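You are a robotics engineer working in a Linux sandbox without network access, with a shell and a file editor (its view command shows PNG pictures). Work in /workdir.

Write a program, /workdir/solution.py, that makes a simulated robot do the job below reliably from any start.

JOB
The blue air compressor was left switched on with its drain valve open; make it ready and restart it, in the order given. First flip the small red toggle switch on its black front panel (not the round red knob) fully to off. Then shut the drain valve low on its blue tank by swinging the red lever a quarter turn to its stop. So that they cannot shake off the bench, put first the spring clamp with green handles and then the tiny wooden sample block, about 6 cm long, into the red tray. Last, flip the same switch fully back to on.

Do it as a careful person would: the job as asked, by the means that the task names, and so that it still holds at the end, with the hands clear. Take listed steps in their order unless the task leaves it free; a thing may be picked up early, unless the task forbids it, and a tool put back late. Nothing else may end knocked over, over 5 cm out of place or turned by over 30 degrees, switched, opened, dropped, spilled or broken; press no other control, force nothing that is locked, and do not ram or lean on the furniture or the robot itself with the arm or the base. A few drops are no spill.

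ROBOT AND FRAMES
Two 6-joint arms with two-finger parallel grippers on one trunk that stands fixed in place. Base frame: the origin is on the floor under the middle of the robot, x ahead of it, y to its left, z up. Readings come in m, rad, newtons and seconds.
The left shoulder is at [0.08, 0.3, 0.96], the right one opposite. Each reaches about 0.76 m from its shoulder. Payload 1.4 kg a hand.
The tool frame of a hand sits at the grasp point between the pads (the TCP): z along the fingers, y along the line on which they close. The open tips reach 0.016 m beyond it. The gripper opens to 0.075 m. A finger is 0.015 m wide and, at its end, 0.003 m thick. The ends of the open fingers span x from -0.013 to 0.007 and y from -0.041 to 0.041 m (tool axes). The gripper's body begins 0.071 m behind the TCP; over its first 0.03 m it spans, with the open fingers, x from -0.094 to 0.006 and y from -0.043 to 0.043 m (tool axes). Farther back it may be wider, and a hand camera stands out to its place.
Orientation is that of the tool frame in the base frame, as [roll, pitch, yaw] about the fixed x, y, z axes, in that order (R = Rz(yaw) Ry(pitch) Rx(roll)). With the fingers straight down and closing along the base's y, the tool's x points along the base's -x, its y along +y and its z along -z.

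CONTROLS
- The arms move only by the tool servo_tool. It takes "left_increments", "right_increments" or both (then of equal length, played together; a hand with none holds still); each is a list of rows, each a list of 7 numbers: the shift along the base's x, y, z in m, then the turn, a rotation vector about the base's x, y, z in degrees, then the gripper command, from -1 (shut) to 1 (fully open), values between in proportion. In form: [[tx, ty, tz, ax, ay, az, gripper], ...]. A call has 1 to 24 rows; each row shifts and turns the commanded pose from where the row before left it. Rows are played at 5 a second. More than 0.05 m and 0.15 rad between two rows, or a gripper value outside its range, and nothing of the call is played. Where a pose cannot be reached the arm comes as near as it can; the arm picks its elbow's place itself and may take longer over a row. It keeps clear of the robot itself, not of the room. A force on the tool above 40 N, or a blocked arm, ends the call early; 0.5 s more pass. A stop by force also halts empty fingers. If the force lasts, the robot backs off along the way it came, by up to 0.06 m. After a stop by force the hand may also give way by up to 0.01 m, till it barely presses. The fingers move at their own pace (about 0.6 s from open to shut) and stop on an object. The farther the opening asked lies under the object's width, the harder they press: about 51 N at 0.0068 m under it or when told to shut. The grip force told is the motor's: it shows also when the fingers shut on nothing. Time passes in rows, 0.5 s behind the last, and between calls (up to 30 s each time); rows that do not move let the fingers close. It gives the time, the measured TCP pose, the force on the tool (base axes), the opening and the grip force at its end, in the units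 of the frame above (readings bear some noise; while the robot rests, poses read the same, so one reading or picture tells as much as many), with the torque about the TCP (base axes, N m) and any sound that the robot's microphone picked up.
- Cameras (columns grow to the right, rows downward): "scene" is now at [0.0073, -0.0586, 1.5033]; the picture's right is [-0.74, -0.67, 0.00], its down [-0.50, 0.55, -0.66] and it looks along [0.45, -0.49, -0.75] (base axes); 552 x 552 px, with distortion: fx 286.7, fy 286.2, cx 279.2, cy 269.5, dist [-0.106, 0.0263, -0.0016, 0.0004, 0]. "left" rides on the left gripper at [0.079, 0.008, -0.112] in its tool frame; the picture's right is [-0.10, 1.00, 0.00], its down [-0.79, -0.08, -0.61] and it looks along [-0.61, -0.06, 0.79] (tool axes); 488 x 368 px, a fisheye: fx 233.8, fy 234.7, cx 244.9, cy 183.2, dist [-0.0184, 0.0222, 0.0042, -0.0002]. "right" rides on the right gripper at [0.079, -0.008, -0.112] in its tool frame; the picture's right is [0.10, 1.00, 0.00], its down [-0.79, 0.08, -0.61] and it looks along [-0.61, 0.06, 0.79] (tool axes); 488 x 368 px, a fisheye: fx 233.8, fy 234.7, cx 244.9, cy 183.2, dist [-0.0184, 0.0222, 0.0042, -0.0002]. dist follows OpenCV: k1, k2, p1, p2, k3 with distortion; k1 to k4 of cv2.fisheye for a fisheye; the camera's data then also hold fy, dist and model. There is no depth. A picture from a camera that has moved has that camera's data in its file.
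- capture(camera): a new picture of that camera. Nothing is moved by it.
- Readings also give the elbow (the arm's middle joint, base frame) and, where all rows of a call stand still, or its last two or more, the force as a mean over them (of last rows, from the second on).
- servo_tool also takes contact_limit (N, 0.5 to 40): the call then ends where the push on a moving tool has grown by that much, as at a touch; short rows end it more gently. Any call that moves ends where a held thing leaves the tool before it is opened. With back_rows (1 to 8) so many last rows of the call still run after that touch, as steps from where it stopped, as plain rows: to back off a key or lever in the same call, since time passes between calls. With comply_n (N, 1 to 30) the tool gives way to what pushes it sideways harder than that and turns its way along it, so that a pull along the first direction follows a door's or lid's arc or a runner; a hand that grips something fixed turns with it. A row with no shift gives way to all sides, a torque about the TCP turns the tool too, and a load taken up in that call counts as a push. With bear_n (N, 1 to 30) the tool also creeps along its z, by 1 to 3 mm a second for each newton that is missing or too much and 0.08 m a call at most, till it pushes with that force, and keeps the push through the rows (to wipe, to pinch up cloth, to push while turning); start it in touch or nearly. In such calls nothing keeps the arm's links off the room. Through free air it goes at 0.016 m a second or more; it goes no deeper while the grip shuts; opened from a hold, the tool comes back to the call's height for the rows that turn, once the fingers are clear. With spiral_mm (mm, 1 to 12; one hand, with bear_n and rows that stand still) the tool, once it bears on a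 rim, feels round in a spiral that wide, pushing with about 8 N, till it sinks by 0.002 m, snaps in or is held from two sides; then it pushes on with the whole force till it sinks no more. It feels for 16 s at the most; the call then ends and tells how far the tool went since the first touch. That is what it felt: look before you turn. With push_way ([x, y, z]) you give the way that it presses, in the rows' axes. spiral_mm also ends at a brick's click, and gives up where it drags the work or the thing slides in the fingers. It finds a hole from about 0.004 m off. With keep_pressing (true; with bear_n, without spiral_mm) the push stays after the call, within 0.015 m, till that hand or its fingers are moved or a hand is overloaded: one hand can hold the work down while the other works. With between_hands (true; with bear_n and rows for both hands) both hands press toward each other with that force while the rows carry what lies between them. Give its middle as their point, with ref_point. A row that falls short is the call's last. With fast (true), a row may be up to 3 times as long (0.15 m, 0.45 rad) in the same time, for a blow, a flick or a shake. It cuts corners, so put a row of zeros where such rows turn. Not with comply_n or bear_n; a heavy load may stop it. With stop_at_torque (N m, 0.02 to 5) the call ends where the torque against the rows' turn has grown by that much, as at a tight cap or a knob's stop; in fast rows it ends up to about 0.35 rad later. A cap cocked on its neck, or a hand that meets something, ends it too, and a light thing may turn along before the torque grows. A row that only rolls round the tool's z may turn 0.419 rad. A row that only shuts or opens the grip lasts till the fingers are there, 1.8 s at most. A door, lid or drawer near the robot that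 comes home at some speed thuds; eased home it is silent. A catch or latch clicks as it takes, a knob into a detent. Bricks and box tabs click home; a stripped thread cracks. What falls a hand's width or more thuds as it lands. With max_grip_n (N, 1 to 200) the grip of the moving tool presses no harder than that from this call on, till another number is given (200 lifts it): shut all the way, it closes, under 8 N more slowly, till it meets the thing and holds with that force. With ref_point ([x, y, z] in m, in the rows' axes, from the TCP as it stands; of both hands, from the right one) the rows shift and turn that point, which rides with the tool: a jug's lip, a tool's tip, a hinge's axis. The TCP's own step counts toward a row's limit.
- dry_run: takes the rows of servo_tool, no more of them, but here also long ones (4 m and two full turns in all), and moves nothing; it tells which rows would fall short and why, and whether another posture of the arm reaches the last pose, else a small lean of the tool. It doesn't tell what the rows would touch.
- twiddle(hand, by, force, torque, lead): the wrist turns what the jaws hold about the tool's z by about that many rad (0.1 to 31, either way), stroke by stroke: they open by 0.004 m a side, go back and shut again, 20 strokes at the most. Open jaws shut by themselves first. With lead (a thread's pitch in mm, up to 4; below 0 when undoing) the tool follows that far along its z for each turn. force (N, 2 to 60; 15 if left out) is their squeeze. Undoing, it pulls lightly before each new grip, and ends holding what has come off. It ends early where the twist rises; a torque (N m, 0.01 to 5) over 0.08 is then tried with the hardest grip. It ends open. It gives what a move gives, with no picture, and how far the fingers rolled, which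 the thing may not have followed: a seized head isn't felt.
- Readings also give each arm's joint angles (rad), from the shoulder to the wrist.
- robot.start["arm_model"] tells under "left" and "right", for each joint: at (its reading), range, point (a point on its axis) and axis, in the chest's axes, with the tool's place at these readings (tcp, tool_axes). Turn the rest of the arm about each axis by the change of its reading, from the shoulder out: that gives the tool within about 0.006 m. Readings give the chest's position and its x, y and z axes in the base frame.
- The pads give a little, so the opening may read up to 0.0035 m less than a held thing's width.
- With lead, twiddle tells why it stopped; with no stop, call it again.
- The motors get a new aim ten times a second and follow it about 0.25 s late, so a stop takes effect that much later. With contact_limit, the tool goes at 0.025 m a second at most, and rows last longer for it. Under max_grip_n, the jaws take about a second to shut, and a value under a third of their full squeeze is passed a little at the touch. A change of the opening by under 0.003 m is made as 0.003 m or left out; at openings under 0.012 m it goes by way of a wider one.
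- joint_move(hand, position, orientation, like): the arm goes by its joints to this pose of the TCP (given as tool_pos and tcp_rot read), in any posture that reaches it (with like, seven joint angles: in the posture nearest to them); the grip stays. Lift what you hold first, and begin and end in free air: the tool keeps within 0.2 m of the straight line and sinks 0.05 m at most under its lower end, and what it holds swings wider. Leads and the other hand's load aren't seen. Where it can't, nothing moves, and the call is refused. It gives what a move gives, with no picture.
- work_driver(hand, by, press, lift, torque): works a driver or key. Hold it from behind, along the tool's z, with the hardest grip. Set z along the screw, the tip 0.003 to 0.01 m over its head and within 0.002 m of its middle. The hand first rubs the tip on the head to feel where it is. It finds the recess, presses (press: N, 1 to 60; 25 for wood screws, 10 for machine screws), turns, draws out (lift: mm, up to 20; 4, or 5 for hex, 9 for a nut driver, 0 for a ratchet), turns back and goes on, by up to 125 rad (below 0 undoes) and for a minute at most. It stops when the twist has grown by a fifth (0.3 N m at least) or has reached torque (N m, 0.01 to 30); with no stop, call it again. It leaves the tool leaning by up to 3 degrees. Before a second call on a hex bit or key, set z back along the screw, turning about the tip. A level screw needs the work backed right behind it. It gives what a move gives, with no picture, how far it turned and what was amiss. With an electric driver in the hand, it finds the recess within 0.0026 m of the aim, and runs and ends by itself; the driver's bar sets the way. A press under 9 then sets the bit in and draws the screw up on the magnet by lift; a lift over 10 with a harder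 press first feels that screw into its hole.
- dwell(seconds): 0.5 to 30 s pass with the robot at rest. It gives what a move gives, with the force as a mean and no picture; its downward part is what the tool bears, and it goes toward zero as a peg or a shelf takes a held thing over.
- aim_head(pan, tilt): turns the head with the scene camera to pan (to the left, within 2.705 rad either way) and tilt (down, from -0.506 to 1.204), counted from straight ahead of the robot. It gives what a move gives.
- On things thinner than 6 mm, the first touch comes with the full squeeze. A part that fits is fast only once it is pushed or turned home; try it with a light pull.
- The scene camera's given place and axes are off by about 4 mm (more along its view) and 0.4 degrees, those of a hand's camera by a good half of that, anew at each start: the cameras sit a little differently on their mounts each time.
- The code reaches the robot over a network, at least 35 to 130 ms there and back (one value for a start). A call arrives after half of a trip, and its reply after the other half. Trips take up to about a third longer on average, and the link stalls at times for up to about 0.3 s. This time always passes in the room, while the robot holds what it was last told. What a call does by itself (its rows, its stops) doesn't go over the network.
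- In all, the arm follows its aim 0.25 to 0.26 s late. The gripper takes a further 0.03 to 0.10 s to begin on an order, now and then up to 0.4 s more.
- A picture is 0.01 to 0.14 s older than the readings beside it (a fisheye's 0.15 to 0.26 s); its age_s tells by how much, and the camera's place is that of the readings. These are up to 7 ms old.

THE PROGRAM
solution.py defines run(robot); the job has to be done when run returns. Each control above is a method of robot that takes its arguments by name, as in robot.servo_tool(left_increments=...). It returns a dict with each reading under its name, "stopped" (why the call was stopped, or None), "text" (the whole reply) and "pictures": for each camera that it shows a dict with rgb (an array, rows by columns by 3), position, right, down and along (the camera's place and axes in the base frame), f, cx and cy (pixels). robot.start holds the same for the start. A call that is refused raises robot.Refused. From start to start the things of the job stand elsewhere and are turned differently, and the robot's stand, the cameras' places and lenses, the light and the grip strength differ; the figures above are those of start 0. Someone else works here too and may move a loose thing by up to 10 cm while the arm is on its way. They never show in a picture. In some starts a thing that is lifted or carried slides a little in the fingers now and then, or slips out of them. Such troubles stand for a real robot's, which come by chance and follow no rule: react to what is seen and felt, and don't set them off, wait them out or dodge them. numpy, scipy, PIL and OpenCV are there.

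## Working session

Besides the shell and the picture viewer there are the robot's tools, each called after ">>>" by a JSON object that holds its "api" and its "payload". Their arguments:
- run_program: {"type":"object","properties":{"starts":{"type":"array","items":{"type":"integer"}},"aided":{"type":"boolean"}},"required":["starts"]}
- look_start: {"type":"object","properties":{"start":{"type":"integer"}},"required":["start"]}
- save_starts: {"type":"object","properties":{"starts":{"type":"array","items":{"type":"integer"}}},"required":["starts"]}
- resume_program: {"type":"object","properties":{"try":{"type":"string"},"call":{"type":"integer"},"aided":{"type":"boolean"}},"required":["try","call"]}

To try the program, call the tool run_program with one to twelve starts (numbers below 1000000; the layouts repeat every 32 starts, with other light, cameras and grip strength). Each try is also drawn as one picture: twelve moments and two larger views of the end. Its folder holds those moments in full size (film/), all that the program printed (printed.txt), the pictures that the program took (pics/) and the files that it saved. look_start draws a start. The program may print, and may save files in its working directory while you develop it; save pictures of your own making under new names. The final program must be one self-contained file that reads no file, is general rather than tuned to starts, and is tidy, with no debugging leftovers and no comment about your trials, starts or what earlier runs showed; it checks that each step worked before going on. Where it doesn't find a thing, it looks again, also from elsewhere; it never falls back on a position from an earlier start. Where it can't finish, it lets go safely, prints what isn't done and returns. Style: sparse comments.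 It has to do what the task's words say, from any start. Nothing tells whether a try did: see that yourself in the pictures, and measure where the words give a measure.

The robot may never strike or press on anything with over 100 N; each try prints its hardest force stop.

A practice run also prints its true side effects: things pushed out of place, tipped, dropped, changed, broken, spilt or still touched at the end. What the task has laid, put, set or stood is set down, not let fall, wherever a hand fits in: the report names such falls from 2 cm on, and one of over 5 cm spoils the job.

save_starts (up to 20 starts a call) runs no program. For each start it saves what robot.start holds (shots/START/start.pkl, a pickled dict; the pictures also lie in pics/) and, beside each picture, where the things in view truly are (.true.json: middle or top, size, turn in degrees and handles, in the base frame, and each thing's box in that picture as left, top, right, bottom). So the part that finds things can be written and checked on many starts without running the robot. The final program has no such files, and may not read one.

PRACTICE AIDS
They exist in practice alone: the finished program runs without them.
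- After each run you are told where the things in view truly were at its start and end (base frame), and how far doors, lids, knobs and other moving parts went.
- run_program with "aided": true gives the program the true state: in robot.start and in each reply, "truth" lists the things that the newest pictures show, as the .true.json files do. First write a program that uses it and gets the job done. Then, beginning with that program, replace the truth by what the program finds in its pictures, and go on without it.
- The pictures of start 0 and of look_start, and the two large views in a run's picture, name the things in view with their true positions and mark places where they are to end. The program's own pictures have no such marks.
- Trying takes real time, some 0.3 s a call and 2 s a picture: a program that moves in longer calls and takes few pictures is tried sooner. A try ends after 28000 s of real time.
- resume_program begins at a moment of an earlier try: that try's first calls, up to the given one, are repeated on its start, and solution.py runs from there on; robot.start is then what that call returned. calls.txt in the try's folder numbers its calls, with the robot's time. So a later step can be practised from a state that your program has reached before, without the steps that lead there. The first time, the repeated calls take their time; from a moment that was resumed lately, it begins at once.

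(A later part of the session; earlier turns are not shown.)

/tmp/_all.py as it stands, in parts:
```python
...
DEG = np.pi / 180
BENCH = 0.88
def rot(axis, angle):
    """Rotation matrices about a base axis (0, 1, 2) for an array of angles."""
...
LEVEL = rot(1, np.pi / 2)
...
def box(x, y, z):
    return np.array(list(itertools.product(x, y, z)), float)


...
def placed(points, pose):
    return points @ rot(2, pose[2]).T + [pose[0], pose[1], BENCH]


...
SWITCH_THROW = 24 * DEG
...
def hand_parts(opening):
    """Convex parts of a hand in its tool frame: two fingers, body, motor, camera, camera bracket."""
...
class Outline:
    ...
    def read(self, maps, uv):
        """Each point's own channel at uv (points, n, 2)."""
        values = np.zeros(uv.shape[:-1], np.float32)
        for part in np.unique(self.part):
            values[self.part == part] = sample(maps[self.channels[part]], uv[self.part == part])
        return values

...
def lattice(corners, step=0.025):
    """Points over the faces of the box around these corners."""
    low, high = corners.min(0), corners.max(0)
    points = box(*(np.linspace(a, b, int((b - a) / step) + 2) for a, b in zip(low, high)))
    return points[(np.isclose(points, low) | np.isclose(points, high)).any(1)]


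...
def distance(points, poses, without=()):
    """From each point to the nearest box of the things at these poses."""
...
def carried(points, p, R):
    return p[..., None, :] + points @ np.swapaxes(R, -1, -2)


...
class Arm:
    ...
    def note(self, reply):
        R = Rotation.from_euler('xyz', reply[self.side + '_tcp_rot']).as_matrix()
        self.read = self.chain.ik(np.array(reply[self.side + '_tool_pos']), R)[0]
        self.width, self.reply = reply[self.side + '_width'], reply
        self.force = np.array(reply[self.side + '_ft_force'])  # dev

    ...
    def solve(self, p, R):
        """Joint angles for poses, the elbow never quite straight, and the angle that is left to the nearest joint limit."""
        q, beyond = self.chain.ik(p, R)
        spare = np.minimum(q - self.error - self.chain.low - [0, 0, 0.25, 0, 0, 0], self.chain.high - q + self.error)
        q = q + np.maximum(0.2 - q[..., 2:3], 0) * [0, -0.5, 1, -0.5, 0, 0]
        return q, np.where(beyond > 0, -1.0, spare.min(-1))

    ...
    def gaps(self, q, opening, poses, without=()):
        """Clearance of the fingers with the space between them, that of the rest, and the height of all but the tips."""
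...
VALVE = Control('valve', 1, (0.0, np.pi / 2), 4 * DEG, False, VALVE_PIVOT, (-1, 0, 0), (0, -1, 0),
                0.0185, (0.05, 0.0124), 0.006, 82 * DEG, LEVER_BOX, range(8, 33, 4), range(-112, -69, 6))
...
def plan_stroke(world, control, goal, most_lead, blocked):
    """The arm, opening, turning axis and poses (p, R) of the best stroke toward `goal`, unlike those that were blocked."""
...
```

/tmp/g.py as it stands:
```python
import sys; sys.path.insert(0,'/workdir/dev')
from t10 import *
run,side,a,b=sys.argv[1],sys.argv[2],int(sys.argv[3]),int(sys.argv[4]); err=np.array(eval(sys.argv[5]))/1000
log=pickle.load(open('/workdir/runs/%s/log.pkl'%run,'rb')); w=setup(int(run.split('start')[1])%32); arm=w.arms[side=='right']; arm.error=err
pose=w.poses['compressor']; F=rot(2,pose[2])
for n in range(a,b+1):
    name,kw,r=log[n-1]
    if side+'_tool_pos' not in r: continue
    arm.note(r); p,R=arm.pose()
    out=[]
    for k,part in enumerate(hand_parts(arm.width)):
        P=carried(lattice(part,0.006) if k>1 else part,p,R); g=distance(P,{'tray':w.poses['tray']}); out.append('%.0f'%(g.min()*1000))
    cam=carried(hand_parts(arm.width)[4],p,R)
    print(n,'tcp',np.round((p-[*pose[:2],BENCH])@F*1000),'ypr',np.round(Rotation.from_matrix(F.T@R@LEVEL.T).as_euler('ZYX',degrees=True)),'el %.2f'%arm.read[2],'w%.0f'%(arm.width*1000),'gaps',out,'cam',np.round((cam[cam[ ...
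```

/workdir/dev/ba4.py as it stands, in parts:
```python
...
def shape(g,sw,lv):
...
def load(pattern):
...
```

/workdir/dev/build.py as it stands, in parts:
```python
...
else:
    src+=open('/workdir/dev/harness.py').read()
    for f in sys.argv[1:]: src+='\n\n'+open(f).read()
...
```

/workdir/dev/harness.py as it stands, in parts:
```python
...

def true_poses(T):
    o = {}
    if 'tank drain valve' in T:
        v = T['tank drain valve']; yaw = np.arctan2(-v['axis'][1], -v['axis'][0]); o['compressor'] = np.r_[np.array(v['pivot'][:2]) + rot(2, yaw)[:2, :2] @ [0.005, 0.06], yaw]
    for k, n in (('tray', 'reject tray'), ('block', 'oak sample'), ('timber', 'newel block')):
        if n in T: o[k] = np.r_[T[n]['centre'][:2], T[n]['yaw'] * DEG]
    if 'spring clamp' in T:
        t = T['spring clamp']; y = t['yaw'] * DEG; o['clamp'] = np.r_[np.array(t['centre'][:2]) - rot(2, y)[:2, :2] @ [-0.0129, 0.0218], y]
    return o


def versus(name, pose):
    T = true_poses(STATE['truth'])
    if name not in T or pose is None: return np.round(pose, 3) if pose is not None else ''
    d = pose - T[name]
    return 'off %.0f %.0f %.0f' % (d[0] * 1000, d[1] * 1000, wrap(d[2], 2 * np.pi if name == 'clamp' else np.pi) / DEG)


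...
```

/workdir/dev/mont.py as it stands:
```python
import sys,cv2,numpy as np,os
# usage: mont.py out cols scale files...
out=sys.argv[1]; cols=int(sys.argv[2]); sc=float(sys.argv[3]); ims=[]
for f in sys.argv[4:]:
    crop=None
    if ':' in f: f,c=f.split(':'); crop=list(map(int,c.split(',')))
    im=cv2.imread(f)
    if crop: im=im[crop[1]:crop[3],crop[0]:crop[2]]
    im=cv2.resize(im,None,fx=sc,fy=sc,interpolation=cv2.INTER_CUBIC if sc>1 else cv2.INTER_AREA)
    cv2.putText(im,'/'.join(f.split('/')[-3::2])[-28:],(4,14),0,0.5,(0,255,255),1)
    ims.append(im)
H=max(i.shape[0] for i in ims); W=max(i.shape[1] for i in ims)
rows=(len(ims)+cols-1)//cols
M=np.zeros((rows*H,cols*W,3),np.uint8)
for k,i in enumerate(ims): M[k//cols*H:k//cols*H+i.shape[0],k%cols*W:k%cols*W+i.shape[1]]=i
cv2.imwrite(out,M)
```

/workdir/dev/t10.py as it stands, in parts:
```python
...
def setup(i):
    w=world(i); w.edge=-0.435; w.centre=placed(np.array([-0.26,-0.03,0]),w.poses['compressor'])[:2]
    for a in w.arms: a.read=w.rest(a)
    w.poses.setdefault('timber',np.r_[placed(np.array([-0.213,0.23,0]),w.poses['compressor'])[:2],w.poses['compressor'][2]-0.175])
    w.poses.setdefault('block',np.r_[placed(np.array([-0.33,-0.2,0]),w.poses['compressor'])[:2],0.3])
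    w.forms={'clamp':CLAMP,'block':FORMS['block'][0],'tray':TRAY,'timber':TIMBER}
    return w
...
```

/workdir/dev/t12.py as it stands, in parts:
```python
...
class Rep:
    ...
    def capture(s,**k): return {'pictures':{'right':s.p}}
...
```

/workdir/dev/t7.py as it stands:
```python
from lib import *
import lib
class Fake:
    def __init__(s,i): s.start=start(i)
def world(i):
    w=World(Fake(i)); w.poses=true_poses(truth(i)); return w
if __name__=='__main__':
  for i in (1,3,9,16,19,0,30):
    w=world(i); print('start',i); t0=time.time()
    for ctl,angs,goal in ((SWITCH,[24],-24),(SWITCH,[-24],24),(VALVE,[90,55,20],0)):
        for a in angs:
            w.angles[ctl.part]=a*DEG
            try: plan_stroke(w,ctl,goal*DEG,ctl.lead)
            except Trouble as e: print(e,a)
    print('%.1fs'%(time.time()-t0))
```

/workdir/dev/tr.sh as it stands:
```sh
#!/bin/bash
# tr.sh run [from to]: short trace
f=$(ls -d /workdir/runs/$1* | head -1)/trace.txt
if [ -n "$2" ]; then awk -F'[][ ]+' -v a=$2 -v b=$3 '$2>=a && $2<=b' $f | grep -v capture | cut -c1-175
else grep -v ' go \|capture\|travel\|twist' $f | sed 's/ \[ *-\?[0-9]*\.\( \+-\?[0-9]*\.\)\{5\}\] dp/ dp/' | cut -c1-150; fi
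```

```bash
cd /workdir; dev/tr.sh 030_start136 41 58; python /tmp/g.py 030_start136 left 42 57 "[-5,-6,-2,-46,-5,46]"; dev/tr.sh 030_start136 90 98
```

```text
[ 41  68.8] panel left [ -7. -10.   1. -41.  -1.  41.] dp [-1. -6. 15.] angles [-27.9  90. ] true -24.0 90.0 [1.  1.  1.  0.6 0.8 0.8 0.6] [1. 1.]
[ 42  70.0]   go l 0 [-0.2  0.4 -0. ] 0.4 deg moved [  2.  28. -52.  31.  -1.  -5.] lag [  4.  14. -10.   5.  -1.  -2.]
[ 43  71.0]   go l 0 [0.5 0.9 0.2] 0.2 deg moved [  5.  25. -45.  19.   6.   4.] lag [ 2. 14. -8.  3.  3.  6.]
[ 44  73.0]   go l 0 [ 0.2 -0.3  0.1] 0.3 deg moved [  10.  109. -198.   85.    7.    1.] lag [ 4. 12. -4.  2.  7. 11.]
[ 45  73.9]   go l 0 [ 0.3  0.9 -0.3] 0.5 deg moved [ 3. -3.  2.  4.  6. 12.] lag [  2. -13.   8. -13.   4.   4.]
[ 46  75.4] pinched 0.0526 force [ 2.2 -1.2  0.1]
[ 47  76.4]   twist 0.047 width 0.0526 lag [-1.  2. -7.  3. -0. 49.] [-9.5  3.8  0.2]
[ 48  77.3]   twist 0.050 width 0.0526 lag [-1.  7. -5. -0.  2. 51.] [-6.7  2.6 -0.1]
[ 49  78.3]   twist 0.054 width 0.0526 lag [-1. 11. -4.  1.  1. 53.] [-11.2   5.5   0.7]
[ 50  79.6]   twist 0.059 width 0.0526 lag [-4. 13. -1. -1. -4. 55.] [-18.9   9.1   0.3]
[ 51  80.7]   twist 0.072 width 0.0526 lag [ -4.  14.  -6.   8. -12.  64.] [-15.2   7.2   2.1]
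[ 52  81.6]   twist 0.063 width 0.0526 lag [ -3.  -6.  26. -16.  -8.  61.] [ 5.  -1.3  1.1]
[ 55  85.8]   go l 0 [ 1.9  1.  20.6] 4.5 deg moved [ -38. -329.  585. -310.  -39.  -39.] lag [-7. 10.  4. 48. -4. 22.]
[ 56  87.6]   go l 0 [ 0.9 -0.7 -1.9] 0.4 deg moved [  55.  -77.  269. -171.  181. -476.] lag [  4. -21.  15. -12.   7.  -8.]
[ 58  88.6] panel left [ -7. -12.  -4. -27.  -5.  37.] dp [-0. -5. 15.] angles [-25.1  60.7] true -24.0 61.1 [1.  1.  0.9 0.9 0.9 0.7 0.7] [1. 1.]
[ 58  88.6] stroke valve left from 61: cost 3.70 ypr [-10.  12. -94.] sw 0 lead 59 turn 23 open 0.071 gaps [ 3. 18. 19.]
[ 58  88.6]  travel left 2 cost 1.21 margin 0.000
42 tcp [-18. -61.  77.] ypr [  -3.   12. -100.] el 0.86 w73 gaps ['18', '78', '20', '47', '42', '39'] cam [-130. -131.   95.] 2
43 tcp [-12. -61.  76.] ypr [  -3.   12. -100.] el 0.82 w73 gaps ['18', '78', '21', '47', '38', '38'] cam [-125. -131.   93.] 2
44 tcp [  7. -64.  71.] ypr [  -3.   12. -100.] el 0.62 w73 gaps ['18', '78', '20', '44', '29', '33'] cam [-106. -133.   89.] 7
45 tcp [  7. -62.  71.] ypr [ -3.  12. -99.] el 0.62 w73 gaps ['20', '78', '22', '46', '28', '33'] cam [-106. -132.   88.] 2
46 tcp [  8. -62.  73.] ypr [ -3.  12. -99.] el 0.62 w53 gaps ['23', '69', '22', '46', '29', '34'] cam [-106. -132.   89.] 1
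47 tcp [  7. -66.  72.] ypr [ -2.  12. -96.] el 0.58 w53 gaps ['20', '67', '18', '42', '25', '32'] cam [-105. -137.   86.] 2
48 tcp [  7. -68.  72.] ypr [ -1.  13. -90.] el 0.54 w53 gaps ['21', '65', '18', '41', '18', '30'] cam [-105. -141.   79.] 2
49 tcp [  8. -70.  72.] ypr [  1.  13. -84.] el 0.49 w53 gaps ['22', '63', '17', '39', '8', '24'] cam [-105. -171.   69.] 2
50 tcp [  8. -71.  71.] ypr [  2.  13. -79.] el 0.43 w53 gaps ['23', '61', '17', '39', '-1', '17'] cam [-104. -171.   59.] 2
51 tcp [  8. -75.  71.] ypr [  3.  12. -74.] el 0.37 w53 gaps ['22', '59', '15', '37', '-3', '10'] cam [-105. -173.   50.] 2
52 tcp [  8. -76.  65.] ypr [  4.  13. -67.] el 0.25 w53 gaps ['21', '53', '12', '33', '-4', '4'] cam [-105. -172.   35.] 2
53 tcp [ 11. -77.  71.] ypr [  4.  12. -68.] el 0.21 w53 gaps ['23', '59', '13', '34', '-4', '3'] cam [-102. -173.   40.] 1
54 tcp [ 10. -76.  65.] ypr [  4.  13. -67.] el 0.22 w71 gaps ['23', '62', '12', '33', '-4', '3'] cam [-103. -172.   34.] 1
55 tcp [-33. -78.  96.] ypr [  4.  10. -71.] el 0.80 w71 gaps ['17', '77', '16', '43', '37', '40'] cam [-143. -177.   65.] 9
56 tcp [-46. -61.  81.] ypr [ -3.  12. -99.] el 1.07 w71 gaps ['18', '74', '21', '49', '48', '43'] cam [-158. -131.   98.] 6
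57 tcp [-45. -61.  81.] ypr [ -3.  12. -99.] el 1.07 w71 gaps ['18', '74', '21', '49', '48', '43'] cam [-158. -130.   98.] 0
[ 90 141.4] look clamp left 0.96 []  marks 0 [  2. -15.  15. -47.  56.  37.] dp [  7. -10.   3.] change [ 4. -4. -0.] off 7 -7 -0
[ 91 143.0]   go l 0 [ 2.  -1.  -7.3] 0.5 deg moved [ -10.  191. -313.  218.  -39.   -1.] lag [ -3. -18.  20. -24.  -2.  -4.]
[ 92 143.9]   go l 1 [ 5.1 -1.9  3.1] 2.0 deg moved [  1. -57.  64. -49.   0.  -0.] lag [ -3.   6. -13.  18.  -1.  -4.]
[ 93 144.9]   go l 2 [ 5.5 -1.7  3.1] 1.7 deg moved [  1.  21. -40.  24.   1.   1.] lag [-3. 10. -7.  2. -1. -4.]
[ 94 145.8]   go l 3 [ 4.7 -1.8  1. ] 1.4 deg moved [-1. -1. 11. -5. -1. -2.] lag [-3. 15. -6.  6.  1. -2.]
[ 95 146.8]   go l 4 [ 4.5 -1.9  0.8] 1.4 deg moved [-0. -3.  7. -4. -0. -0.] lag [ -2.  23. -17.  10.   2.  -1.]
[ 96 148.0]   go l 0 [ 7.5 -2.6 14. ] 3.4 deg moved [   1.  -82.  201. -155.    1.    0.] lag [ -2.  29. -17.  38.   3.   1.]
[ 96 148.0] gripped clamp 0.0694 [ 8. -3. 15.] [-12.1   4.7  -1.8]
[ 98 150.2]   go l 0 [ 1.8 -0.3 -2.4] 0.4 deg moved [   2. -199.  -25.   12.    3.    3.] lag [ -4.  -8. -16.  12.  -1.  -2.]
[ 98 150.2]  travel left 2 cost 0.12 margin 0.050
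```

```bash
cd /workdir; ls runs/030_start136 | head -60; python dev/mont.py /tmp/a.png 3 1 runs/030_start136/fit_041_panel.jpg runs/030_start136/fit_087_clamp.jpg runs/030_start136/fit_090_clamp.jpg runs/030_start136/fit_108_clamp.jpg runs/030_start136/fit_123_clamp.jpg runs/030_start136/fit_127_clamp.jpg
```

```text
calls.txt
film
film.png
fit_011_block.jpg
fit_011_clamp.jpg
fit_011_timber.jpg
fit_011_tray.jpg
fit_015_panel.jpg
fit_018_panel.jpg
fit_035_panel.jpg
fit_038_panel.jpg
fit_041_panel.jpg
fit_058_panel.jpg
fit_061_panel.jpg
fit_064_panel.jpg
fit_079_panel.jpg
fit_084_block.jpg
fit_084_clamp.jpg
fit_084_tray.jpg
fit_087_clamp.jpg
fit_090_clamp.jpg
fit_102_block.jpg
fit_102_clamp.jpg
fit_102_tray.jpg
fit_105_clamp.jpg
fit_108_clamp.jpg
fit_120_block.jpg
fit_120_clamp.jpg
fit_120_tray.jpg
fit_123_clamp.jpg
fit_127_clamp.jpg
fit_147_clamp.jpg
fit_152_clamp.jpg
fit_155_clamp.jpg
fit_164_tray.jpg
fit_175_clamp.jpg
fit_179_block.jpg
fit_179_tray.jpg
fit_182_block.jpg
fit_187_block.jpg
fit_197_tray.jpg
fit_199_miss.jpg
fit_208_block.jpg
fit_211_panel.jpg
fit_214_panel.jpg
fit_232_panel.jpg
log.pkl
look_087.pkl
look_090.pkl
look_105.pkl
look_108.pkl
look_123.pkl
look_127.pkl
look_147.pkl
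look_152.pkl
look_155.pkl
look_164.pkl
look_175.pkl
look_182.pkl
look_187.pkl
```

View /tmp/a.png

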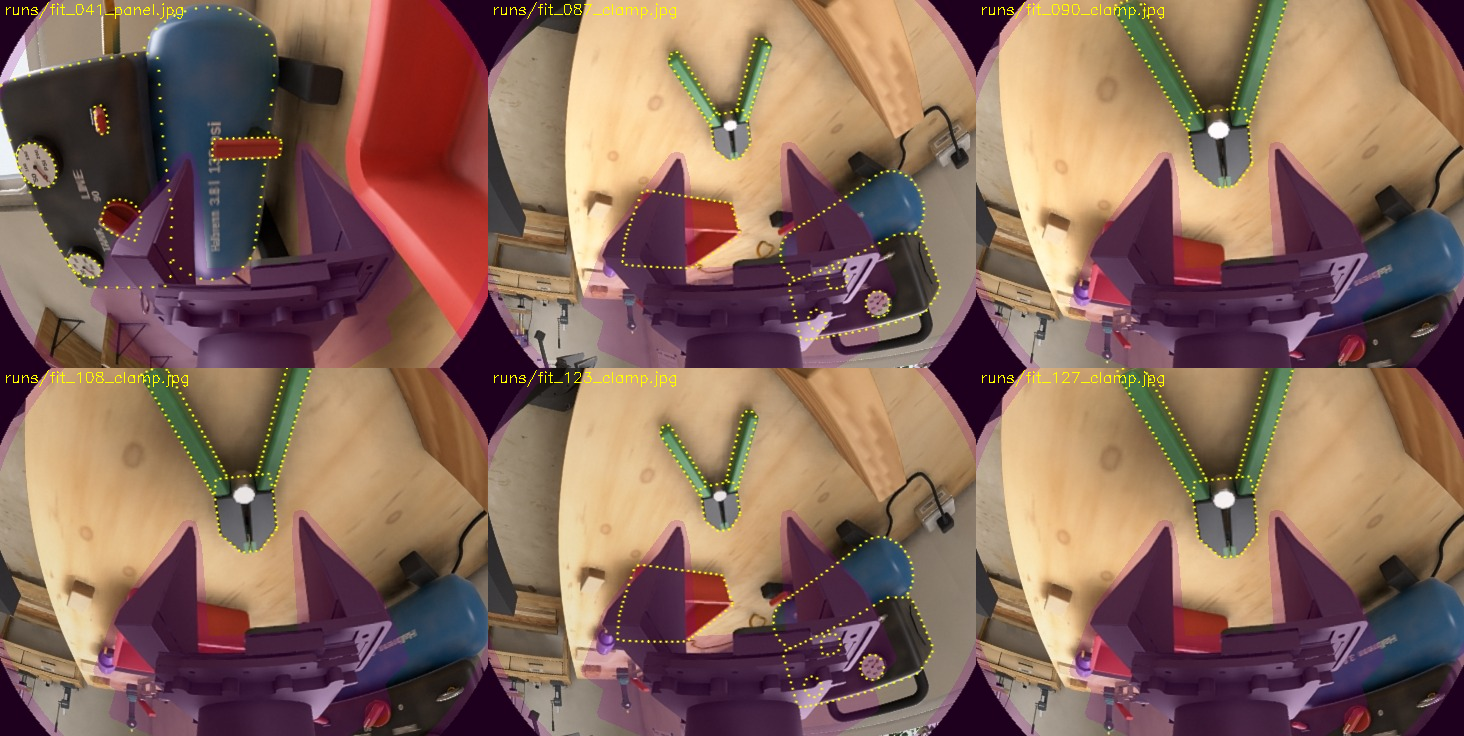

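```bash
cd /workdir; ls runs/030_start136/film; sed -n 88,100p runs/030_start136/calls.txt | cut -c1-260; cat > /tmp/h.py <<'E'
import sys; sys.path.insert(0,'/workdir/dev')
from t10 import *
run,side,a,b=sys.argv[1],sys.argv[2],int(sys.argv[3]),int(sys.argv[4]); err=np.array(eval(sys.argv[5]))/1000
log=pickle.load(open('/workdir/runs/%s/log.pkl'%run,'rb')); w=setup(int(run.split('start')[1])%32); arm=w.arms[side=='right']; arm.error=err
pose=w.poses['compressor']; F=rot(2,pose[2])
print(arm.chain.low, arm.chain.high)
for n in range(a,b+1):
    name,kw,r=log[n-1]
    if side+'_tool_pos' not in r: continue
    arm.note(r); p,R=arm.pose()
    print(n,'tcp',np.round(p*1000),np.round((p-[*pose[:2],BENCH])@F*1000),'z',np.round(R[:,2],2),'x',np.round(R[:,0],2),'q',np.round(arm.read,2),np.round(np.array(arm.gaps(arm.q,arm.width,w.poses,['clamp']))*1000), r[side+'_ft_force'])
print(log[b-1][2]['text'][:900])
E
python /tmp/h.py 030_start136 left 89 96 "[2,-15,15,-47,56,37]"; python /tmp/h.py 030_start136 left 127 136 "[2,-15,15,-47,56,37]"
```

```text
00_0s.png
01_22s.png
02_47s.png
03_65s.png
04_88s.png
05_111s.png
06_145s.png
07_183s.png
08_226s.png
09_271s.png
10_340s.png
11_408s.png
88 140.4 s servo_tool
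89 141.4 s dwell
90 141.5 s capture
91 143.0 s servo_tool
92 143.9 s servo_tool
93 144.9 s servo_tool
94 145.8 s servo_tool
95 146.8 s servo_tool
96 148.0 s servo_tool
97 148.7 s servo_tool
98 150.2 s servo_tool
99 154.3 s servo_tool
100 155.3 s aim_head
[-3.019 -1.536  0.    -1.296 -1.536 -2.059] [2.583 2.059 2.814 1.776 1.536 2.06 ]
89 tcp [514. 139. 928.] [-231.   69.   48.] z [ 0.15 -0.17 -0.97] x [-0.59  0.77 -0.23] q [-0.35  0.87  0.54  1.57  0.05  0.51] [85. 63. 99.] [-3.0, 1.3, -0.3]
91 tcp [514. 142. 917.] [-231.   72.   37.] z [ 0.08 -0.11 -0.99] x [-0.61  0.78 -0.13] q [-0.36  1.07  0.22  1.79  0.02  0.51] [80. 65. 91.] [-3.1, 1.4, -0.2]
92 tcp [517. 141. 928.] [-228.   71.   48.] z [ 0.12 -0.12 -0.99] x [-0.6   0.78 -0.17] q [-0.36  1.01  0.29  1.74  0.02  0.51] [ 86.  70. 100.] [4.4, -1.9, 0.0]
93 tcp [517. 141. 928.] [-228.   71.   48.] z [ 0.11 -0.12 -0.99] x [-0.6   0.78 -0.16] q [-0.36  1.03  0.25  1.76  0.02  0.51] [ 86.  70. 100.] [-2.7, 0.8, -0.4]
94 tcp [516. 141. 926.] [-229.   71.   46.] z [ 0.11 -0.12 -0.99] x [-0.6   0.78 -0.16] q [-0.36  1.03  0.26  1.76  0.02  0.51] [85. 69. 98.] [-3.6, 1.6, -0.4]
95 tcp [516. 141. 926.] [-229.   71.   46.] z [ 0.11 -0.12 -0.99] x [-0.6   0.78 -0.16] q [-0.36  1.03  0.26  1.76  0.02  0.51] [85. 69. 98.] [-4.2, 2.3, -0.3]
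96 tcp [519. 140. 914.] [-226.   70.   34.] z [ 0.14 -0.13 -0.98] x [-0.6   0.78 -0.19] q [-0.36  0.94  0.47  1.6   0.02  0.51] [79. 59. 85.] [-12.1, 4.7, -1.8]
t: 148.0
left_tool_pos: [0.5123, 0.1503, 0.9119]
left_tcp_rot: [3.091, 0.122, 2.265]
left_ft_force: [-12.1, 4.7, -1.8]
left_torque: [-0.07, -0.01, 0.01]
left_width: 0.0694
left_gripper_force: 0.0
left_joint angles: [0.36, 0.942, 0.0, 0.705, 1.363, 1.555, -0.513]
left_elbow: [0.279, 0.2179, 1.1149]
right_tool_pos: [0.3686, -0.4844, 1.1734]
right_tcp_rot: [3.129, 1.343, 2.588]
right_ft_force: [0.1, -0.2, -1.0]
right_torque: [0.01, 0.01, 0.04]
right_width: 0.0749
right_gripper_force: 0.1
right_joint angles: [-0.538, -0.49, 0.0, 1.986, 0.304, 1.574, 0.003]
right_elbow: [-0.0299, -0.2469, 1.193]
left joints allow a turn about the tool's z of: [1.571, -2.618]
chest position: [0.0, 0.0001, 0.96]
chest axes: [[1.0, 0.0, 0.0], [0.0, 1.0, 0.0], [0.0, 0.0, 1.0]]
head pan, tilt: [0.08, 0.916]
[-3.019 -1.536  0.    -1.296 -1.536 -2.059] [2.583 2.059 2.814 1.776 1.536 2.06 ]
128 tcp [510. 144. 917.] [-235.   74.   37.] z [ 0.07 -0.09 -0.99] x [-0.61  0.79 -0.12] q [-0.36  1.04  0.27  1.78  0.01  0.51] [80. 66. 91.] [-9.1, 4.1, -3.1]
129 tcp [517. 142. 925.] [-228.   72.   45.] z [ 0.11 -0.1  -0.99] x [-0.6   0.78 -0.15] q [-0.36  1.05  0.22  1.78  0.    0.51] [84. 69. 97.] [6.1, -2.6, 0.9]
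130 tcp [512. 145. 922.] [-233.   75.   42.] z [ 0.09 -0.1  -0.99] x [-0.61  0.78 -0.13] q [-0.36  1.01  0.31  1.75  0.01  0.51] [83. 67. 95.] [9.7, -3.7, 1.3]
131 tcp [517. 142. 931.] [-228.   72.   51.] z [ 0.12 -0.11 -0.99] x [-0.6   0.78 -0.16] q [-0.36  1.03  0.24  1.77  0.    0.51] [ 86.  73. 102.] [6.9, -2.0, 1.7]
132 tcp [512. 144. 925.] [-233.   74.   45.] z [ 0.1  -0.1  -0.99] x [-0.6   0.79 -0.14] q [-0.36  1.02  0.29  1.76  0.    0.51] [84. 69. 97.] [-4.9, 1.8, -1.5]
133 tcp [511. 145. 908.] [-234.   75.   28.] z [ 0.1  -0.1  -0.99] x [-0.61  0.78 -0.14] q [-0.36  0.97  0.45  1.65  0.01  0.51] [78. 57. 81.] [-11.4, 4.0, -2.6]
134 tcp [511. 145. 900.] [-234.   75.   20.] z [ 0.08 -0.1  -0.99] x [-0.61  0.78 -0.13] q [-0.36  0.99  0.44  1.65  0.01  0.51] [74. 55. 74.] [-12.8, 5.0, -1.7]
135 tcp [512. 145. 901.] [-233.   75.   21.] z [ 0.08 -0.1  -0.99] x [-0.61  0.78 -0.13] q [-0.36  0.99  0.44  1.65  0.01  0.51] [75. 55. 74.] [0.0, 0.7, 1.6]
136 tcp [512. 145. 901.] [-233.   75.   21.] z [ 0.08 -0.1  -0.99] x [-0.61  0.78 -0.13] q [-0.36  0.99  0.44  1.65  0.01  0.51] [83. 55. 74.] [-1.0, 0.0, 0.3]
t: 232.8
left_tool_pos: [0.5047, 0.1548, 0.899]
left_tcp_rot: [3.114, 0.061, 2.273]
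left_ft_force: [-1.0, 0.0, 0.3]
left_mean force: [-3.17, 0.85, 0.33]
left_torque: [0.04, 0.04, -0.02]
left_width: 0.0413
left_gripper_force: 56.6
left_joint angles: [0.36, 0.984, 0.0, 0.686, 1.405, 1.566, -0.51]
left_elbow: [0.2847, 0.216, 1.1059]
right_tool_pos: [0.3686, -0.4846, 1.1737]
right_tcp_rot: [3.129, 1.342, 2.587]
right_ft_force: [0.1, -0.7, 0.4]
right_mean force: [-0.17, -0.26, -0.07]
right_torque: [0.0, -0.01, 0.01]
right_width: 0.0749
right_gripper_force: 0.0
right_joint angles: [-0.538, -0.49, 0.0, 1.986, 0.304, 1.576, 0.003]
right_elbow: [-0.03, -0.2472, 1.1929]
left joints allow a turn about the tool's z of: [1.571, -2.618]
chest position: [0.0, 0.0001, 0.96]
chest axes: [[1.0, 0.0, 0.0], [0.0, 1.0, 0.0], [0.0, 0.0, 1.0]]
head pan, tilt: [0.08, 0.916]
```

View /workdir/runs/030_start136/film.png

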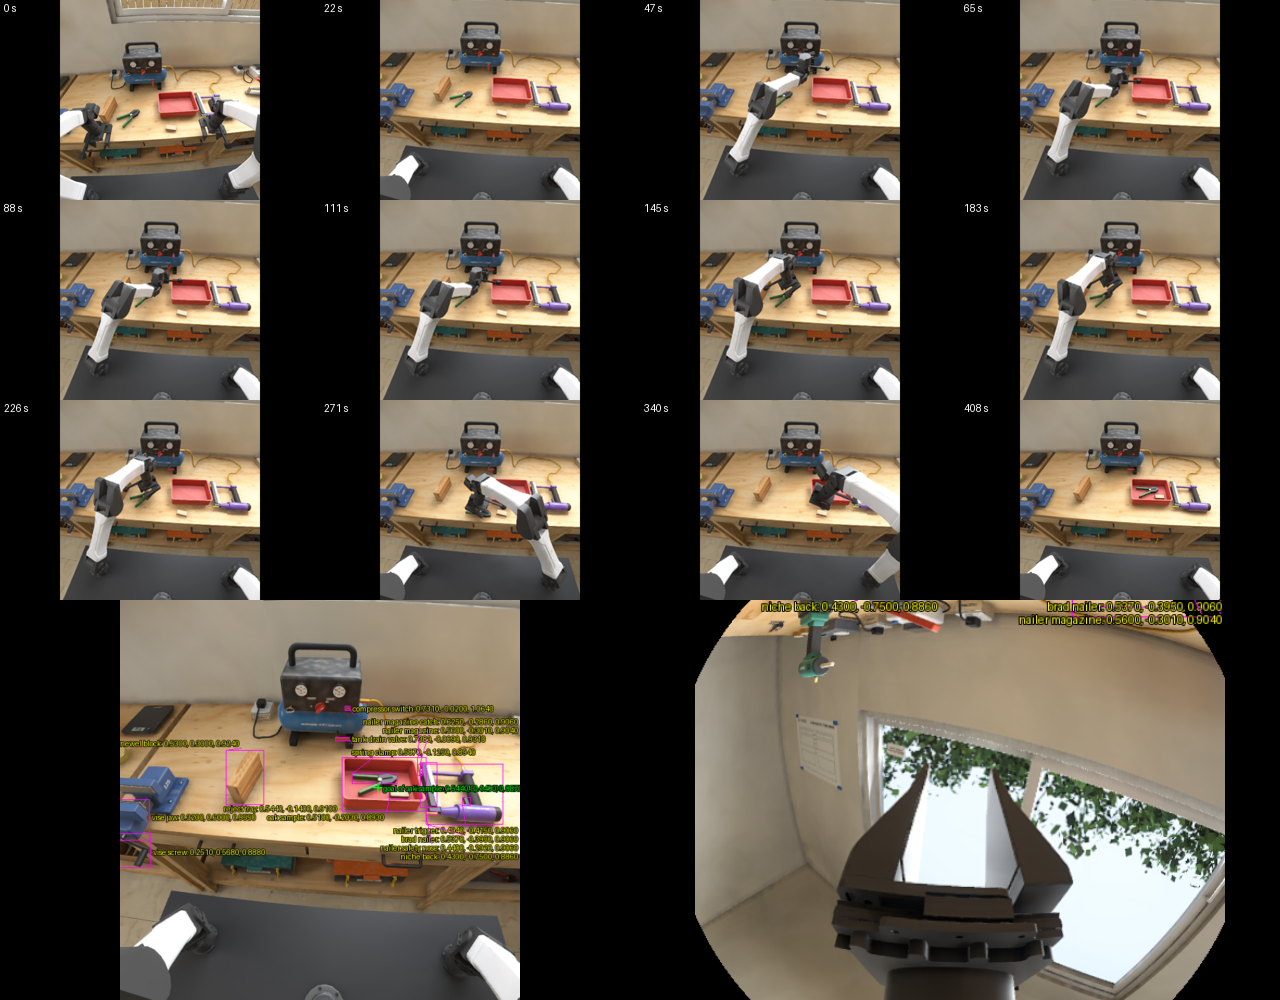

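```bash
cd /workdir; cat > dev/t63.py <<'E'
# hand pose in the compressor frame and gaps to the tray, with the run's own truth: RUN side from to "[err]"
from t10 import *
run,side,a,b=sys.argv[1],sys.argv[2],int(sys.argv[3]),int(sys.argv[4]); err=np.array(eval(sys.argv[5]))/1000
log=pickle.load(open('/workdir/runs/%s/log.pkl'%run,'rb')); w=setup(int(run.split('start')[1])%32); arm=w.arms[side=='right']; arm.error=err
T={}
for name,kw,r in log[:a]:
    for t in r.get('truth') or []: T[t['name']]=t
src=open('/workdir/dev/harness.py').read(); exec(src[src.index('def true_poses'):src.index('def versus')])
print({k:np.round(v-w.poses[k],3) for k,v in true_poses(T).items()}); w.poses.update(true_poses(T))
pose=w.poses['compressor']; F=rot(2,pose[2])
print('tray corners',np.round((placed(box((-.124,.124),(-.089,.089),(0,)),w.poses['tray'])-[*pose[:2],BENCH])@F*1000)[:,:2].tolist())
for n in range(a,b+1):
    name,kw,r=log[n-1]
    if side+'_tool_pos' not in r: continue
    arm.note(r); p,R=arm.pose()
    out=[]
    for k,part in enumerate(hand_parts(arm.width)):
        P=carried(lattice(part,0.006) if k>1 else part,p,R); g=distance(P,{'tray':w.poses['tray']}); out.append('%.0f'%(g.min()*1000))
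    cam=(carried(hand_parts(arm.width)[4],p,R)-[*pose[:2],BENCH])@F*1000
    print(n,'tcp',np.round((p-[*pose[:2],BENCH])@F*1000),'ypr',np.round(Rotation.from_matrix(F.T@R@LEVEL.T).as_euler('ZYX',degrees=True)),'el %.2f'%arm.read[2],'w%.0f'%(arm.width*1000),'gaps',out,'cam',np.round(cam.min(0)),np.round(cam.max(0)))
if len(sys.argv)>6:
    w.angles=np.array((-SWITCH_THROW,float(sys.argv[6])*DEG)); lib.trace=print
    arm,op,ax,P,RR=plan_stroke(w,VALVE,0,VALVE.lead,[])
    for p,R in zip(P,RR):
        cam=(carried(hand_parts(op)[4],p,R)-[*pose[:2],BENCH])@F*1000
        print(np.round((p-[*pose[:2],BENCH])@F*1000),np.round(cam.min(0)),[np.round(np.array(arm.gaps(arm.solve(p-b*R[:,2],R)[0],op,w.poses,[VALVE.box]))*1000) for b in (0,.027,.055)])
E
cd dev; python t63.py 030_start136 left 45 57 "[-7,-10,1,-41,-1,41]" 88
```

```text
{'compressor': array([0., 0., 0.]), 'tray': array([0., 0., 0.]), 'block': array([0., 0., 0.]), 'timber': array([0., 0., 0.]), 'clamp': array([0., 0., 0.])}
tray corners [[-98.0, -339.0], [-276.0, -339.0], [-98.0, -91.0], [-276.0, -91.0]]
45 tcp [  6. -64.  71.] ypr [  -4.   12. -100.] el 0.62 w73 gaps ['18', '78', '20', '45', '29', '34'] cam [-135. -161.   89.] [ -99. -126.  135.]
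46 tcp [  6. -64.  73.] ypr [  -4.   12. -100.] el 0.62 w53 gaps ['21', '69', '20', '45', '30', '35'] cam [-135. -160.   90.] [-100. -126.  135.]
47 tcp [  6. -68.  73.] ypr [ -2.  12. -96.] el 0.58 w53 gaps ['18', '67', '17', '41', '26', '33'] cam [-134. -167.   87.] [ -99. -134.  131.]
48 tcp [  6. -70.  73.] ypr [ -1.  13. -90.] el 0.54 w53 gaps ['19', '65', '17', '39', '20', '31'] cam [-134. -170.   80.] [ -98. -141.  122.]
49 tcp [  6. -72.  72.] ypr [  0.  13. -85.] el 0.49 w53 gaps ['20', '63', '16', '38', '10', '25'] cam [-134. -176.   70.] [ -98. -144.  114.]
50 tcp [  7. -73.  72.] ypr [  1.  13. -79.] el 0.43 w53 gaps ['21', '61', '16', '38', '0', '18'] cam [-133. -180.   60.] [ -97. -145.  106.]
51 tcp [  7. -76.  71.] ypr [  2.  13. -74.] el 0.37 w53 gaps ['20', '59', '14', '35', '-1', '12'] cam [-134. -185.   51.] [ -98. -147.   99.]
52 tcp [  7. -78.  65.] ypr [  4.  13. -67.] el 0.25 w53 gaps ['19', '53', '10', '32', '-4', '6'] cam [-134. -189.   36.] [ -97. -148.   85.]
53 tcp [  9. -79.  72.] ypr [  4.  12. -68.] el 0.21 w53 gaps ['21', '59', '12', '33', '-4', '5'] cam [-131. -189.   41.] [ -95. -148.   90.]
54 tcp [  8. -78.  65.] ypr [  4.  13. -67.] el 0.22 w71 gaps ['21', '62', '11', '32', '-4', '5'] cam [-132. -189.   36.] [ -96. -148.   85.]
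55 tcp [-34. -80.  96.] ypr [  4.  10. -71.] el 0.80 w71 gaps ['16', '78', '15', '43', '39', '42'] cam [-173. -191.   66.] [-138. -151.  113.]
56 tcp [-47. -62.  81.] ypr [  -4.   12. -100.] el 1.07 w71 gaps ['16', '74', '20', '48', '50', '44'] cam [-188. -159.   99.] [-152. -124.  144.]
57 tcp [-47. -62.  81.] ypr [  -4.   12. -100.] el 1.07 w71 gaps ['16', '74', '20', '48', '50', '43'] cam [-188. -159.   99.] [-152. -124.  144.]
stroke valve left from 88: cost 4.43 ypr [ -10.   12. -100.] sw 0 lead 80 turn 46 open 0.073 gaps [ 3. 13. 13.]
[-14. -62.  72.] [-165. -145.   90.] [array([ 3., 30., 13.]), array([26., 34., 19.]), array([29., 38., 25.])]
[-14. -64.  72.] [-165. -149.   84.] [array([ 3., 31., 21.]), array([27., 34., 27.]), array([30., 38., 34.])]
[-14. -66.  71.] [-165. -154.   77.] [array([ 3., 30., 27.]), array([29., 32., 34.]), array([30., 35., 40.])]
[-14. -67.  71.] [-165. -159.   68.] [array([ 3., 26., 27.]), array([29., 29., 34.]), array([30., 32., 41.])]
[-14. -69.  70.] [-165. -164.   58.] [array([ 3., 23., 27.]), array([29., 28., 34.]), array([30., 30., 41.])]
[-14. -71.  69.] [-165. -167.   49.] [array([ 3., 19., 28.]), array([29., 25., 35.]), array([30., 29., 42.])]
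[-14. -73.  68.] [-165. -170.   39.] [array([ 3., 17., 28.]), array([29., 22., 36.]), array([30., 28., 43.])]
[-14. -74.  66.] [-165. -171.   30.] [array([ 3., 16., 29.]), array([29., 20., 36.]), array([29., 25., 44.])]
[-14. -76.  65.] [-165. -172.   21.] [array([ 3., 13., 21.]), array([29., 18., 28.]), array([29., 23., 36.])]
```

```bash
cd /workdir
python - <<'E'
import pickle
log=pickle.load(open('/workdir/runs/030_start136/log.pkl','rb'))
rows=log[54][1]['left_increments']
open('/workdir/solution.py','w').write('''
import numpy as np
ROWS=%r
def run(robot):
    def show(r):
        print(r['left_tool_pos'], r['left_joint angles'], r['left_ft_force'], [(t['name'], t.get('centre'), t.get('yaw')) for t in r.get('truth', []) if 'tray' in t['name']])
    robot.capture(camera='scene'); robot.capture(camera='left')
    for part in (ROWS[:3], ROWS[3:6], ROWS[6:]):
        show(robot.servo_tool(left_increments=part))
        robot.capture(camera='scene'); robot.capture(camera='left')
''' % rows)
import numpy as np; print(np.round(rows,4))
E
ls runs/030_start136/pics | head -30
```

```text
[[-8.000e-04 -1.500e-03  2.000e-04 -1.222e-01 -5.780e-02  1.410e-01
   8.827e-01]
 [-3.800e-03 -1.400e-03  1.600e-03  1.250e-02 -5.300e-03 -1.000e-04
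   8.827e-01]
 [-4.400e-03 -1.100e-03  1.500e-03  1.270e-02 -5.900e-03 -2.000e-04
   8.827e-01]
 [-4.900e-03 -8.000e-04  1.400e-03  1.290e-02 -6.500e-03 -3.000e-04
   8.827e-01]
 [-5.500e-03 -4.000e-04  1.300e-03  1.310e-02 -7.100e-03 -4.000e-04
   8.827e-01]
 [-6.000e-03 -1.000e-04  1.200e-03  1.330e-02 -7.700e-03 -5.000e-04
   8.827e-01]
 [-6.500e-03  3.000e-04  1.100e-03  1.350e-02 -8.400e-03 -6.000e-04
   8.827e-01]
 [-7.000e-03  6.000e-04  1.000e-03  1.370e-02 -9.000e-03 -6.000e-04
   8.827e-01]
 [-7.500e-03  1.000e-03  9.000e-04  1.390e-02 -9.600e-03 -7.000e-04
   8.827e-01]]
000_left.json
000_left.png
000_right.json
000_right.png
000_scene.json
000_scene.png
009_scene.json
009_scene.png
014_scene.json
014_scene.png
019_left.json
019_left.png
023_left.json
023_left.png
043_left.json
043_left.png
047_left.json
047_left.png
050_left.json
050_left.png
071_left.json
071_left.png
074_left.json
074_left.png
078_left.json
078_left.png
096_left.json
096_left.png
102_scene.json
102_scene.png
```

>>> {"api": "resume_program", "payload": {"try": "030_start136", "call": 54, "aided": true}}

```text
start 136: the program ran to its end; ended at 87 s after 11 calls; force stops 0; side effects: none; picture: runs/031_start136/film.png
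truly, at the start (base frame, m): compressor switch middle [0.731, -0.02, 1.064], turned to 24.0 degrees (shut -24.0, open 24.0); tank drain valve middle [0.737, 0.01, 0.951], turned to 90.0 degrees (shut 0.0, open 90.0); spring clamp middle [0.508, 0.181, 0.89], turned -52.0 degrees; reject tray middle [0.558, -0.145, 0.91], turned 90.0 degrees; oak sample middle [0.391, -0.085, 0.889], turned -102.0 degrees; nailer safety nose middle [0.44, -0.292, 0.906], slid to -0.0 (shut 0.0, open 0.006); nailer trigger middle [0.494, -0.415, 0.906], slid to -0.0 (shut 0.0, open 0.006); brad nailer middle [0.537, -0.395, 0.906], turned 90.0 degrees; newel block middle [0.53, 0.3, 0.924], turned -10.0 degrees; spring clamp handle middle [0.482, 0.149, 0.89], turned to -0.0 degrees (shut 0.0, open 38.0); nailer magazine middle [0.56, -0.301, 0.904], slid to 0.0 (shut 0.0, open 0.11); vise screw middle [0.251, 0.568, 0.888], turned to 3547.5 degrees (shut 0.0, open 7200.0); pulls drawer middle [0.564, -0.223, 0.761], slid to 0.0 (shut 0.0, open 0.328); hinges drawer middle [0.564, 0.393, 0.761], slid to 0.0 (shut 0.0, open 0.328); nailer magazine catch middle [0.625, -0.286, 0.906], turned to -0.0 degrees (shut 0.0, open 14.0)
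truly, at the end (base frame, m): compressor switch middle [0.731, -0.02, 1.052], turned to -24.0 degrees (shut -24.0, open 24.0); tank drain valve middle [0.737, 0.0, 0.949], turned to 61.1 degrees (shut 0.0, open 90.0); reject tray middle [0.558, -0.145, 0.91], turned 90.0 degrees; oak sample middle [0.391, -0.085, 0.889], turned -102.0 degrees; air regulator knob middle [0.735, 0.07, 1.058], turned to 45.0 degrees (shut -90.0, open 90.0); air compressor middle [0.827, 0.07, 1.057], turned -90.0 degrees; safety valve ring middle [0.725, 0.17, 1.058], slid to -0.0 (shut 0.0, open 0.008); spring clamp handle middle [0.482, 0.149, 0.89], turned to -0.0 degrees (shut 0.0, open 38.0); nailer magazine catch middle [0.625, -0.286, 0.906], turned to -0.0 degrees (shut 0.0, open 14.0); pulls drawer middle [0.564, -0.223, 0.761], slid to 0.0 (shut 0.0, open 0.328); nailer trigger middle [0.494, -0.415, 0.906], slid to -0.0 (shut 0.0, open 0.006); brad nailer middle [0.537, -0.395, 0.906], turned 90.0 degrees; nailer magazine middle [0.56, -0.301, 0.904], slid to 0.0 (shut 0.0, open 0.11); power cord middle [0.845, 0.3, 0.898]; newel block middle [0.53, 0.3, 0.924], turned -10.0 degrees; nailer safety nose middle [0.44, -0.292, 0.906], slid to -0.0 (shut 0.0, open 0.006)
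truly, parts that move: compressor switch turns from -24 (shut) to 24 (open) degrees: 24 at the start, -24 to 24 on the way, -24 at the end; tank drain valve turns from 0 (shut) to 90 (open) degrees: 90 at the start, 61.1 to 90 on the way, 61.1 at the end; nailer safety nose slides from 0 (shut) to 6 (open) mm: -0 at the start, -0 to -0 on the way, -0 at the end; nailer trigger slides from 0 (shut) to 6 (open) mm: -0 at the start, -0 to -0 on the way, -0 at the end; spring clamp handle turns from 0 (shut) to 38 (open) degrees: -0 at the start, -0 to -0 on the way, -0 at the end; nailer magazine slides from 0 (shut) to 110 (open) mm: 0 at the start, 0 to 0 on the way, 0 at the end; vise screw turns from 0 (shut) to 7200 (open) degrees: 3547.5 at the start, 3547.5 to 3547.5 on the way, 3547.5 at the end; pulls drawer slides from 0 (shut) to 328 (open) mm: 0 at the start, 0 to 0 on the way, 0 at the end
[0.7485, -0.0072, 0.9634] [0.483, 1.246, 0.0, 0.639, -0.087, 2.108, 1.361] [0.9, 0.9, 0.8] [('reject tray', [0.558, -0.145, 0.91], 90.0)]
[0.7324, -0.0096, 0.9558] [0.499, 1.154, 0.0, 0.834, -0.169, 2.124, 1.374] [3.9, -2.2, 0.0] [('reject tray', [0.558, -0.145, 0.91], 90.0)]
[0.7072, -0.0055, 0.9297] [0.515, 1.065, 0.0, 1.035, -0.188, 2.14, 1.374] [8.6, -4.6, -2.0] [('reject tray', [0.558, -0.145, 0.91], 90.0)]
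```

```bash
cd /workdir; ls runs/031_start136/pics | tail -20; python - <<'E'
import pickle
log=pickle.load(open('/workdir/runs/030_start136/log.pkl','rb'))
for n in (51,52,53,54,55):
    r=log[n][2]; print(n+1, r.get('left_tool_pos'), r.get('left_joint angles'), r.get('left_ft_force'), r['text'][-300:].replace('\n',' | ') if n==54 else '')
E
```

```text
068_scene.json
068_scene.png
069_left.json
069_left.png
071_scene.json
071_scene.png
072_left.json
072_left.png
074_scene.json
074_scene.png
075_left.json
075_left.png
077_scene.json
077_scene.png
078_left.json
078_left.png
52 [0.7519, -0.0028, 0.9309] [0.476, 1.344, 0.0, 0.489, 0.056, 2.105, 1.356] [5.0, -1.3, 1.1] 
53 [0.7542, -0.0035, 0.9373] [0.475, 1.36, 0.0, 0.445, 0.063, 2.103, 1.356] [8.7, -4.5, 2.4] 
54 [0.7531, -0.0027, 0.9307] [0.475, 1.358, 0.0, 0.463, 0.063, 2.103, 1.354] [4.9, -3.5, -0.9] 
55 [0.7115, -0.005, 0.9618] [0.513, 1.031, 0.0, 1.042, -0.243, 2.145, 1.395] [5.0, -1.4, 1.3]  angles: [-0.538, -0.49, 0.0, 1.988, 0.304, 1.573, 0.003] | right_elbow: [-0.03, -0.2459, 1.1929] | left joints allow a turn about the tool's z of: [1.396, -0.524] | chest position: [-0.0001, 0.0001, 0.96] | chest axes: [[1.0, 0.0, 0.0001], [0.0, 1.0, 0.0], [-0.0001, 0.0, 1.0]] | head pan, tilt: [0.08, 0.916]
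56 [0.6987, 0.0131, 0.9468] [0.457, 0.953, 0.0, 1.312, -0.415, 1.962, 1.871] [6.4, -3.6, -1.4] 
```

```bash
cd /workdir; python - <<'E'
import cv2, numpy as np
d='runs/031_start136/pics/'
top=[cv2.resize(cv2.imread(d+n+'_scene.png')[170:300,250:420],None,fx=2.3,fy=2.3,interpolation=cv2.INTER_CUBIC) for n in ('068','071','074','077')]
bot=[cv2.resize(cv2.imread(d+n+'_left.png'),top[0].shape[1::-1]) for n in ('069','072','075','078')]
cv2.imwrite('/tmp/a.png',np.vstack([np.hstack(top),np.hstack(bot)]))
E
```

```text
(no output)
```

View /tmp/a.png

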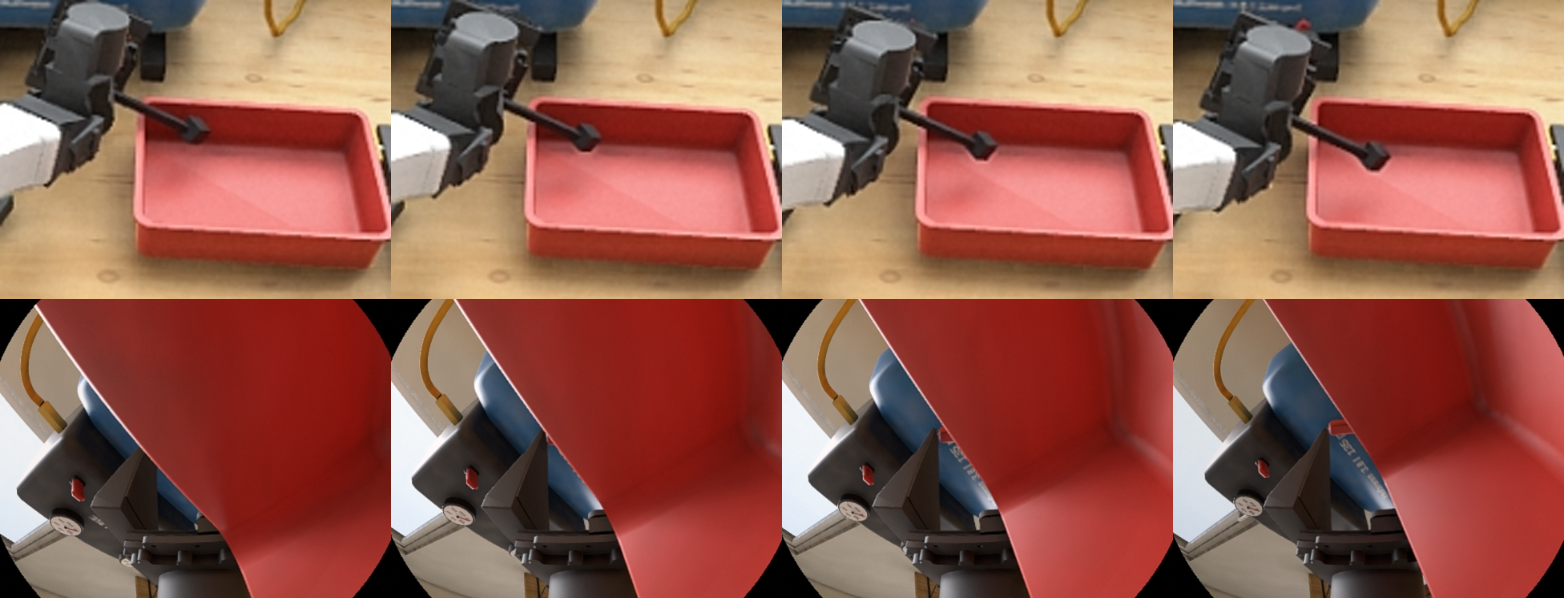

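```bash
cd /workdir; for n in 069 072 075 078; do python -c "
import json; d=json.load(open('runs/031_start136/pics/${n}_left.json')); print({k:d[k] for k in d if k in ('position','along','age_s')})"; done; tail -14 runs/031_start136/calls.txt
```

```text
{'position': [0.6404, -0.083, 0.925], 'along': [0.7899, 0.6103, 0.0602], 'age_s': 0.203}
{'position': [0.6361, -0.0875, 0.9577], 'along': [0.7848, 0.6119, 0.0981], 'age_s': 0.173}
{'position': [0.6188, -0.0894, 0.9421], 'along': [0.7872, 0.6117, 0.0779], 'age_s': 0.177}
{'position': [0.5942, -0.0856, 0.9252], 'along': [0.7916, 0.6089, 0.0508], 'age_s': 0.181}
52 81.6 s servo_tool
53 82.4 s servo_tool
54 83.4 s servo_tool
55 83.4 s capture
56 83.5 s capture
57 84.6 s servo_tool
58 84.7 s capture
59 84.7 s capture
60 85.9 s servo_tool
61 85.9 s capture
62 86.0 s capture
63 87.2 s servo_tool
64 87.2 s capture
65 87.3 s capture
```

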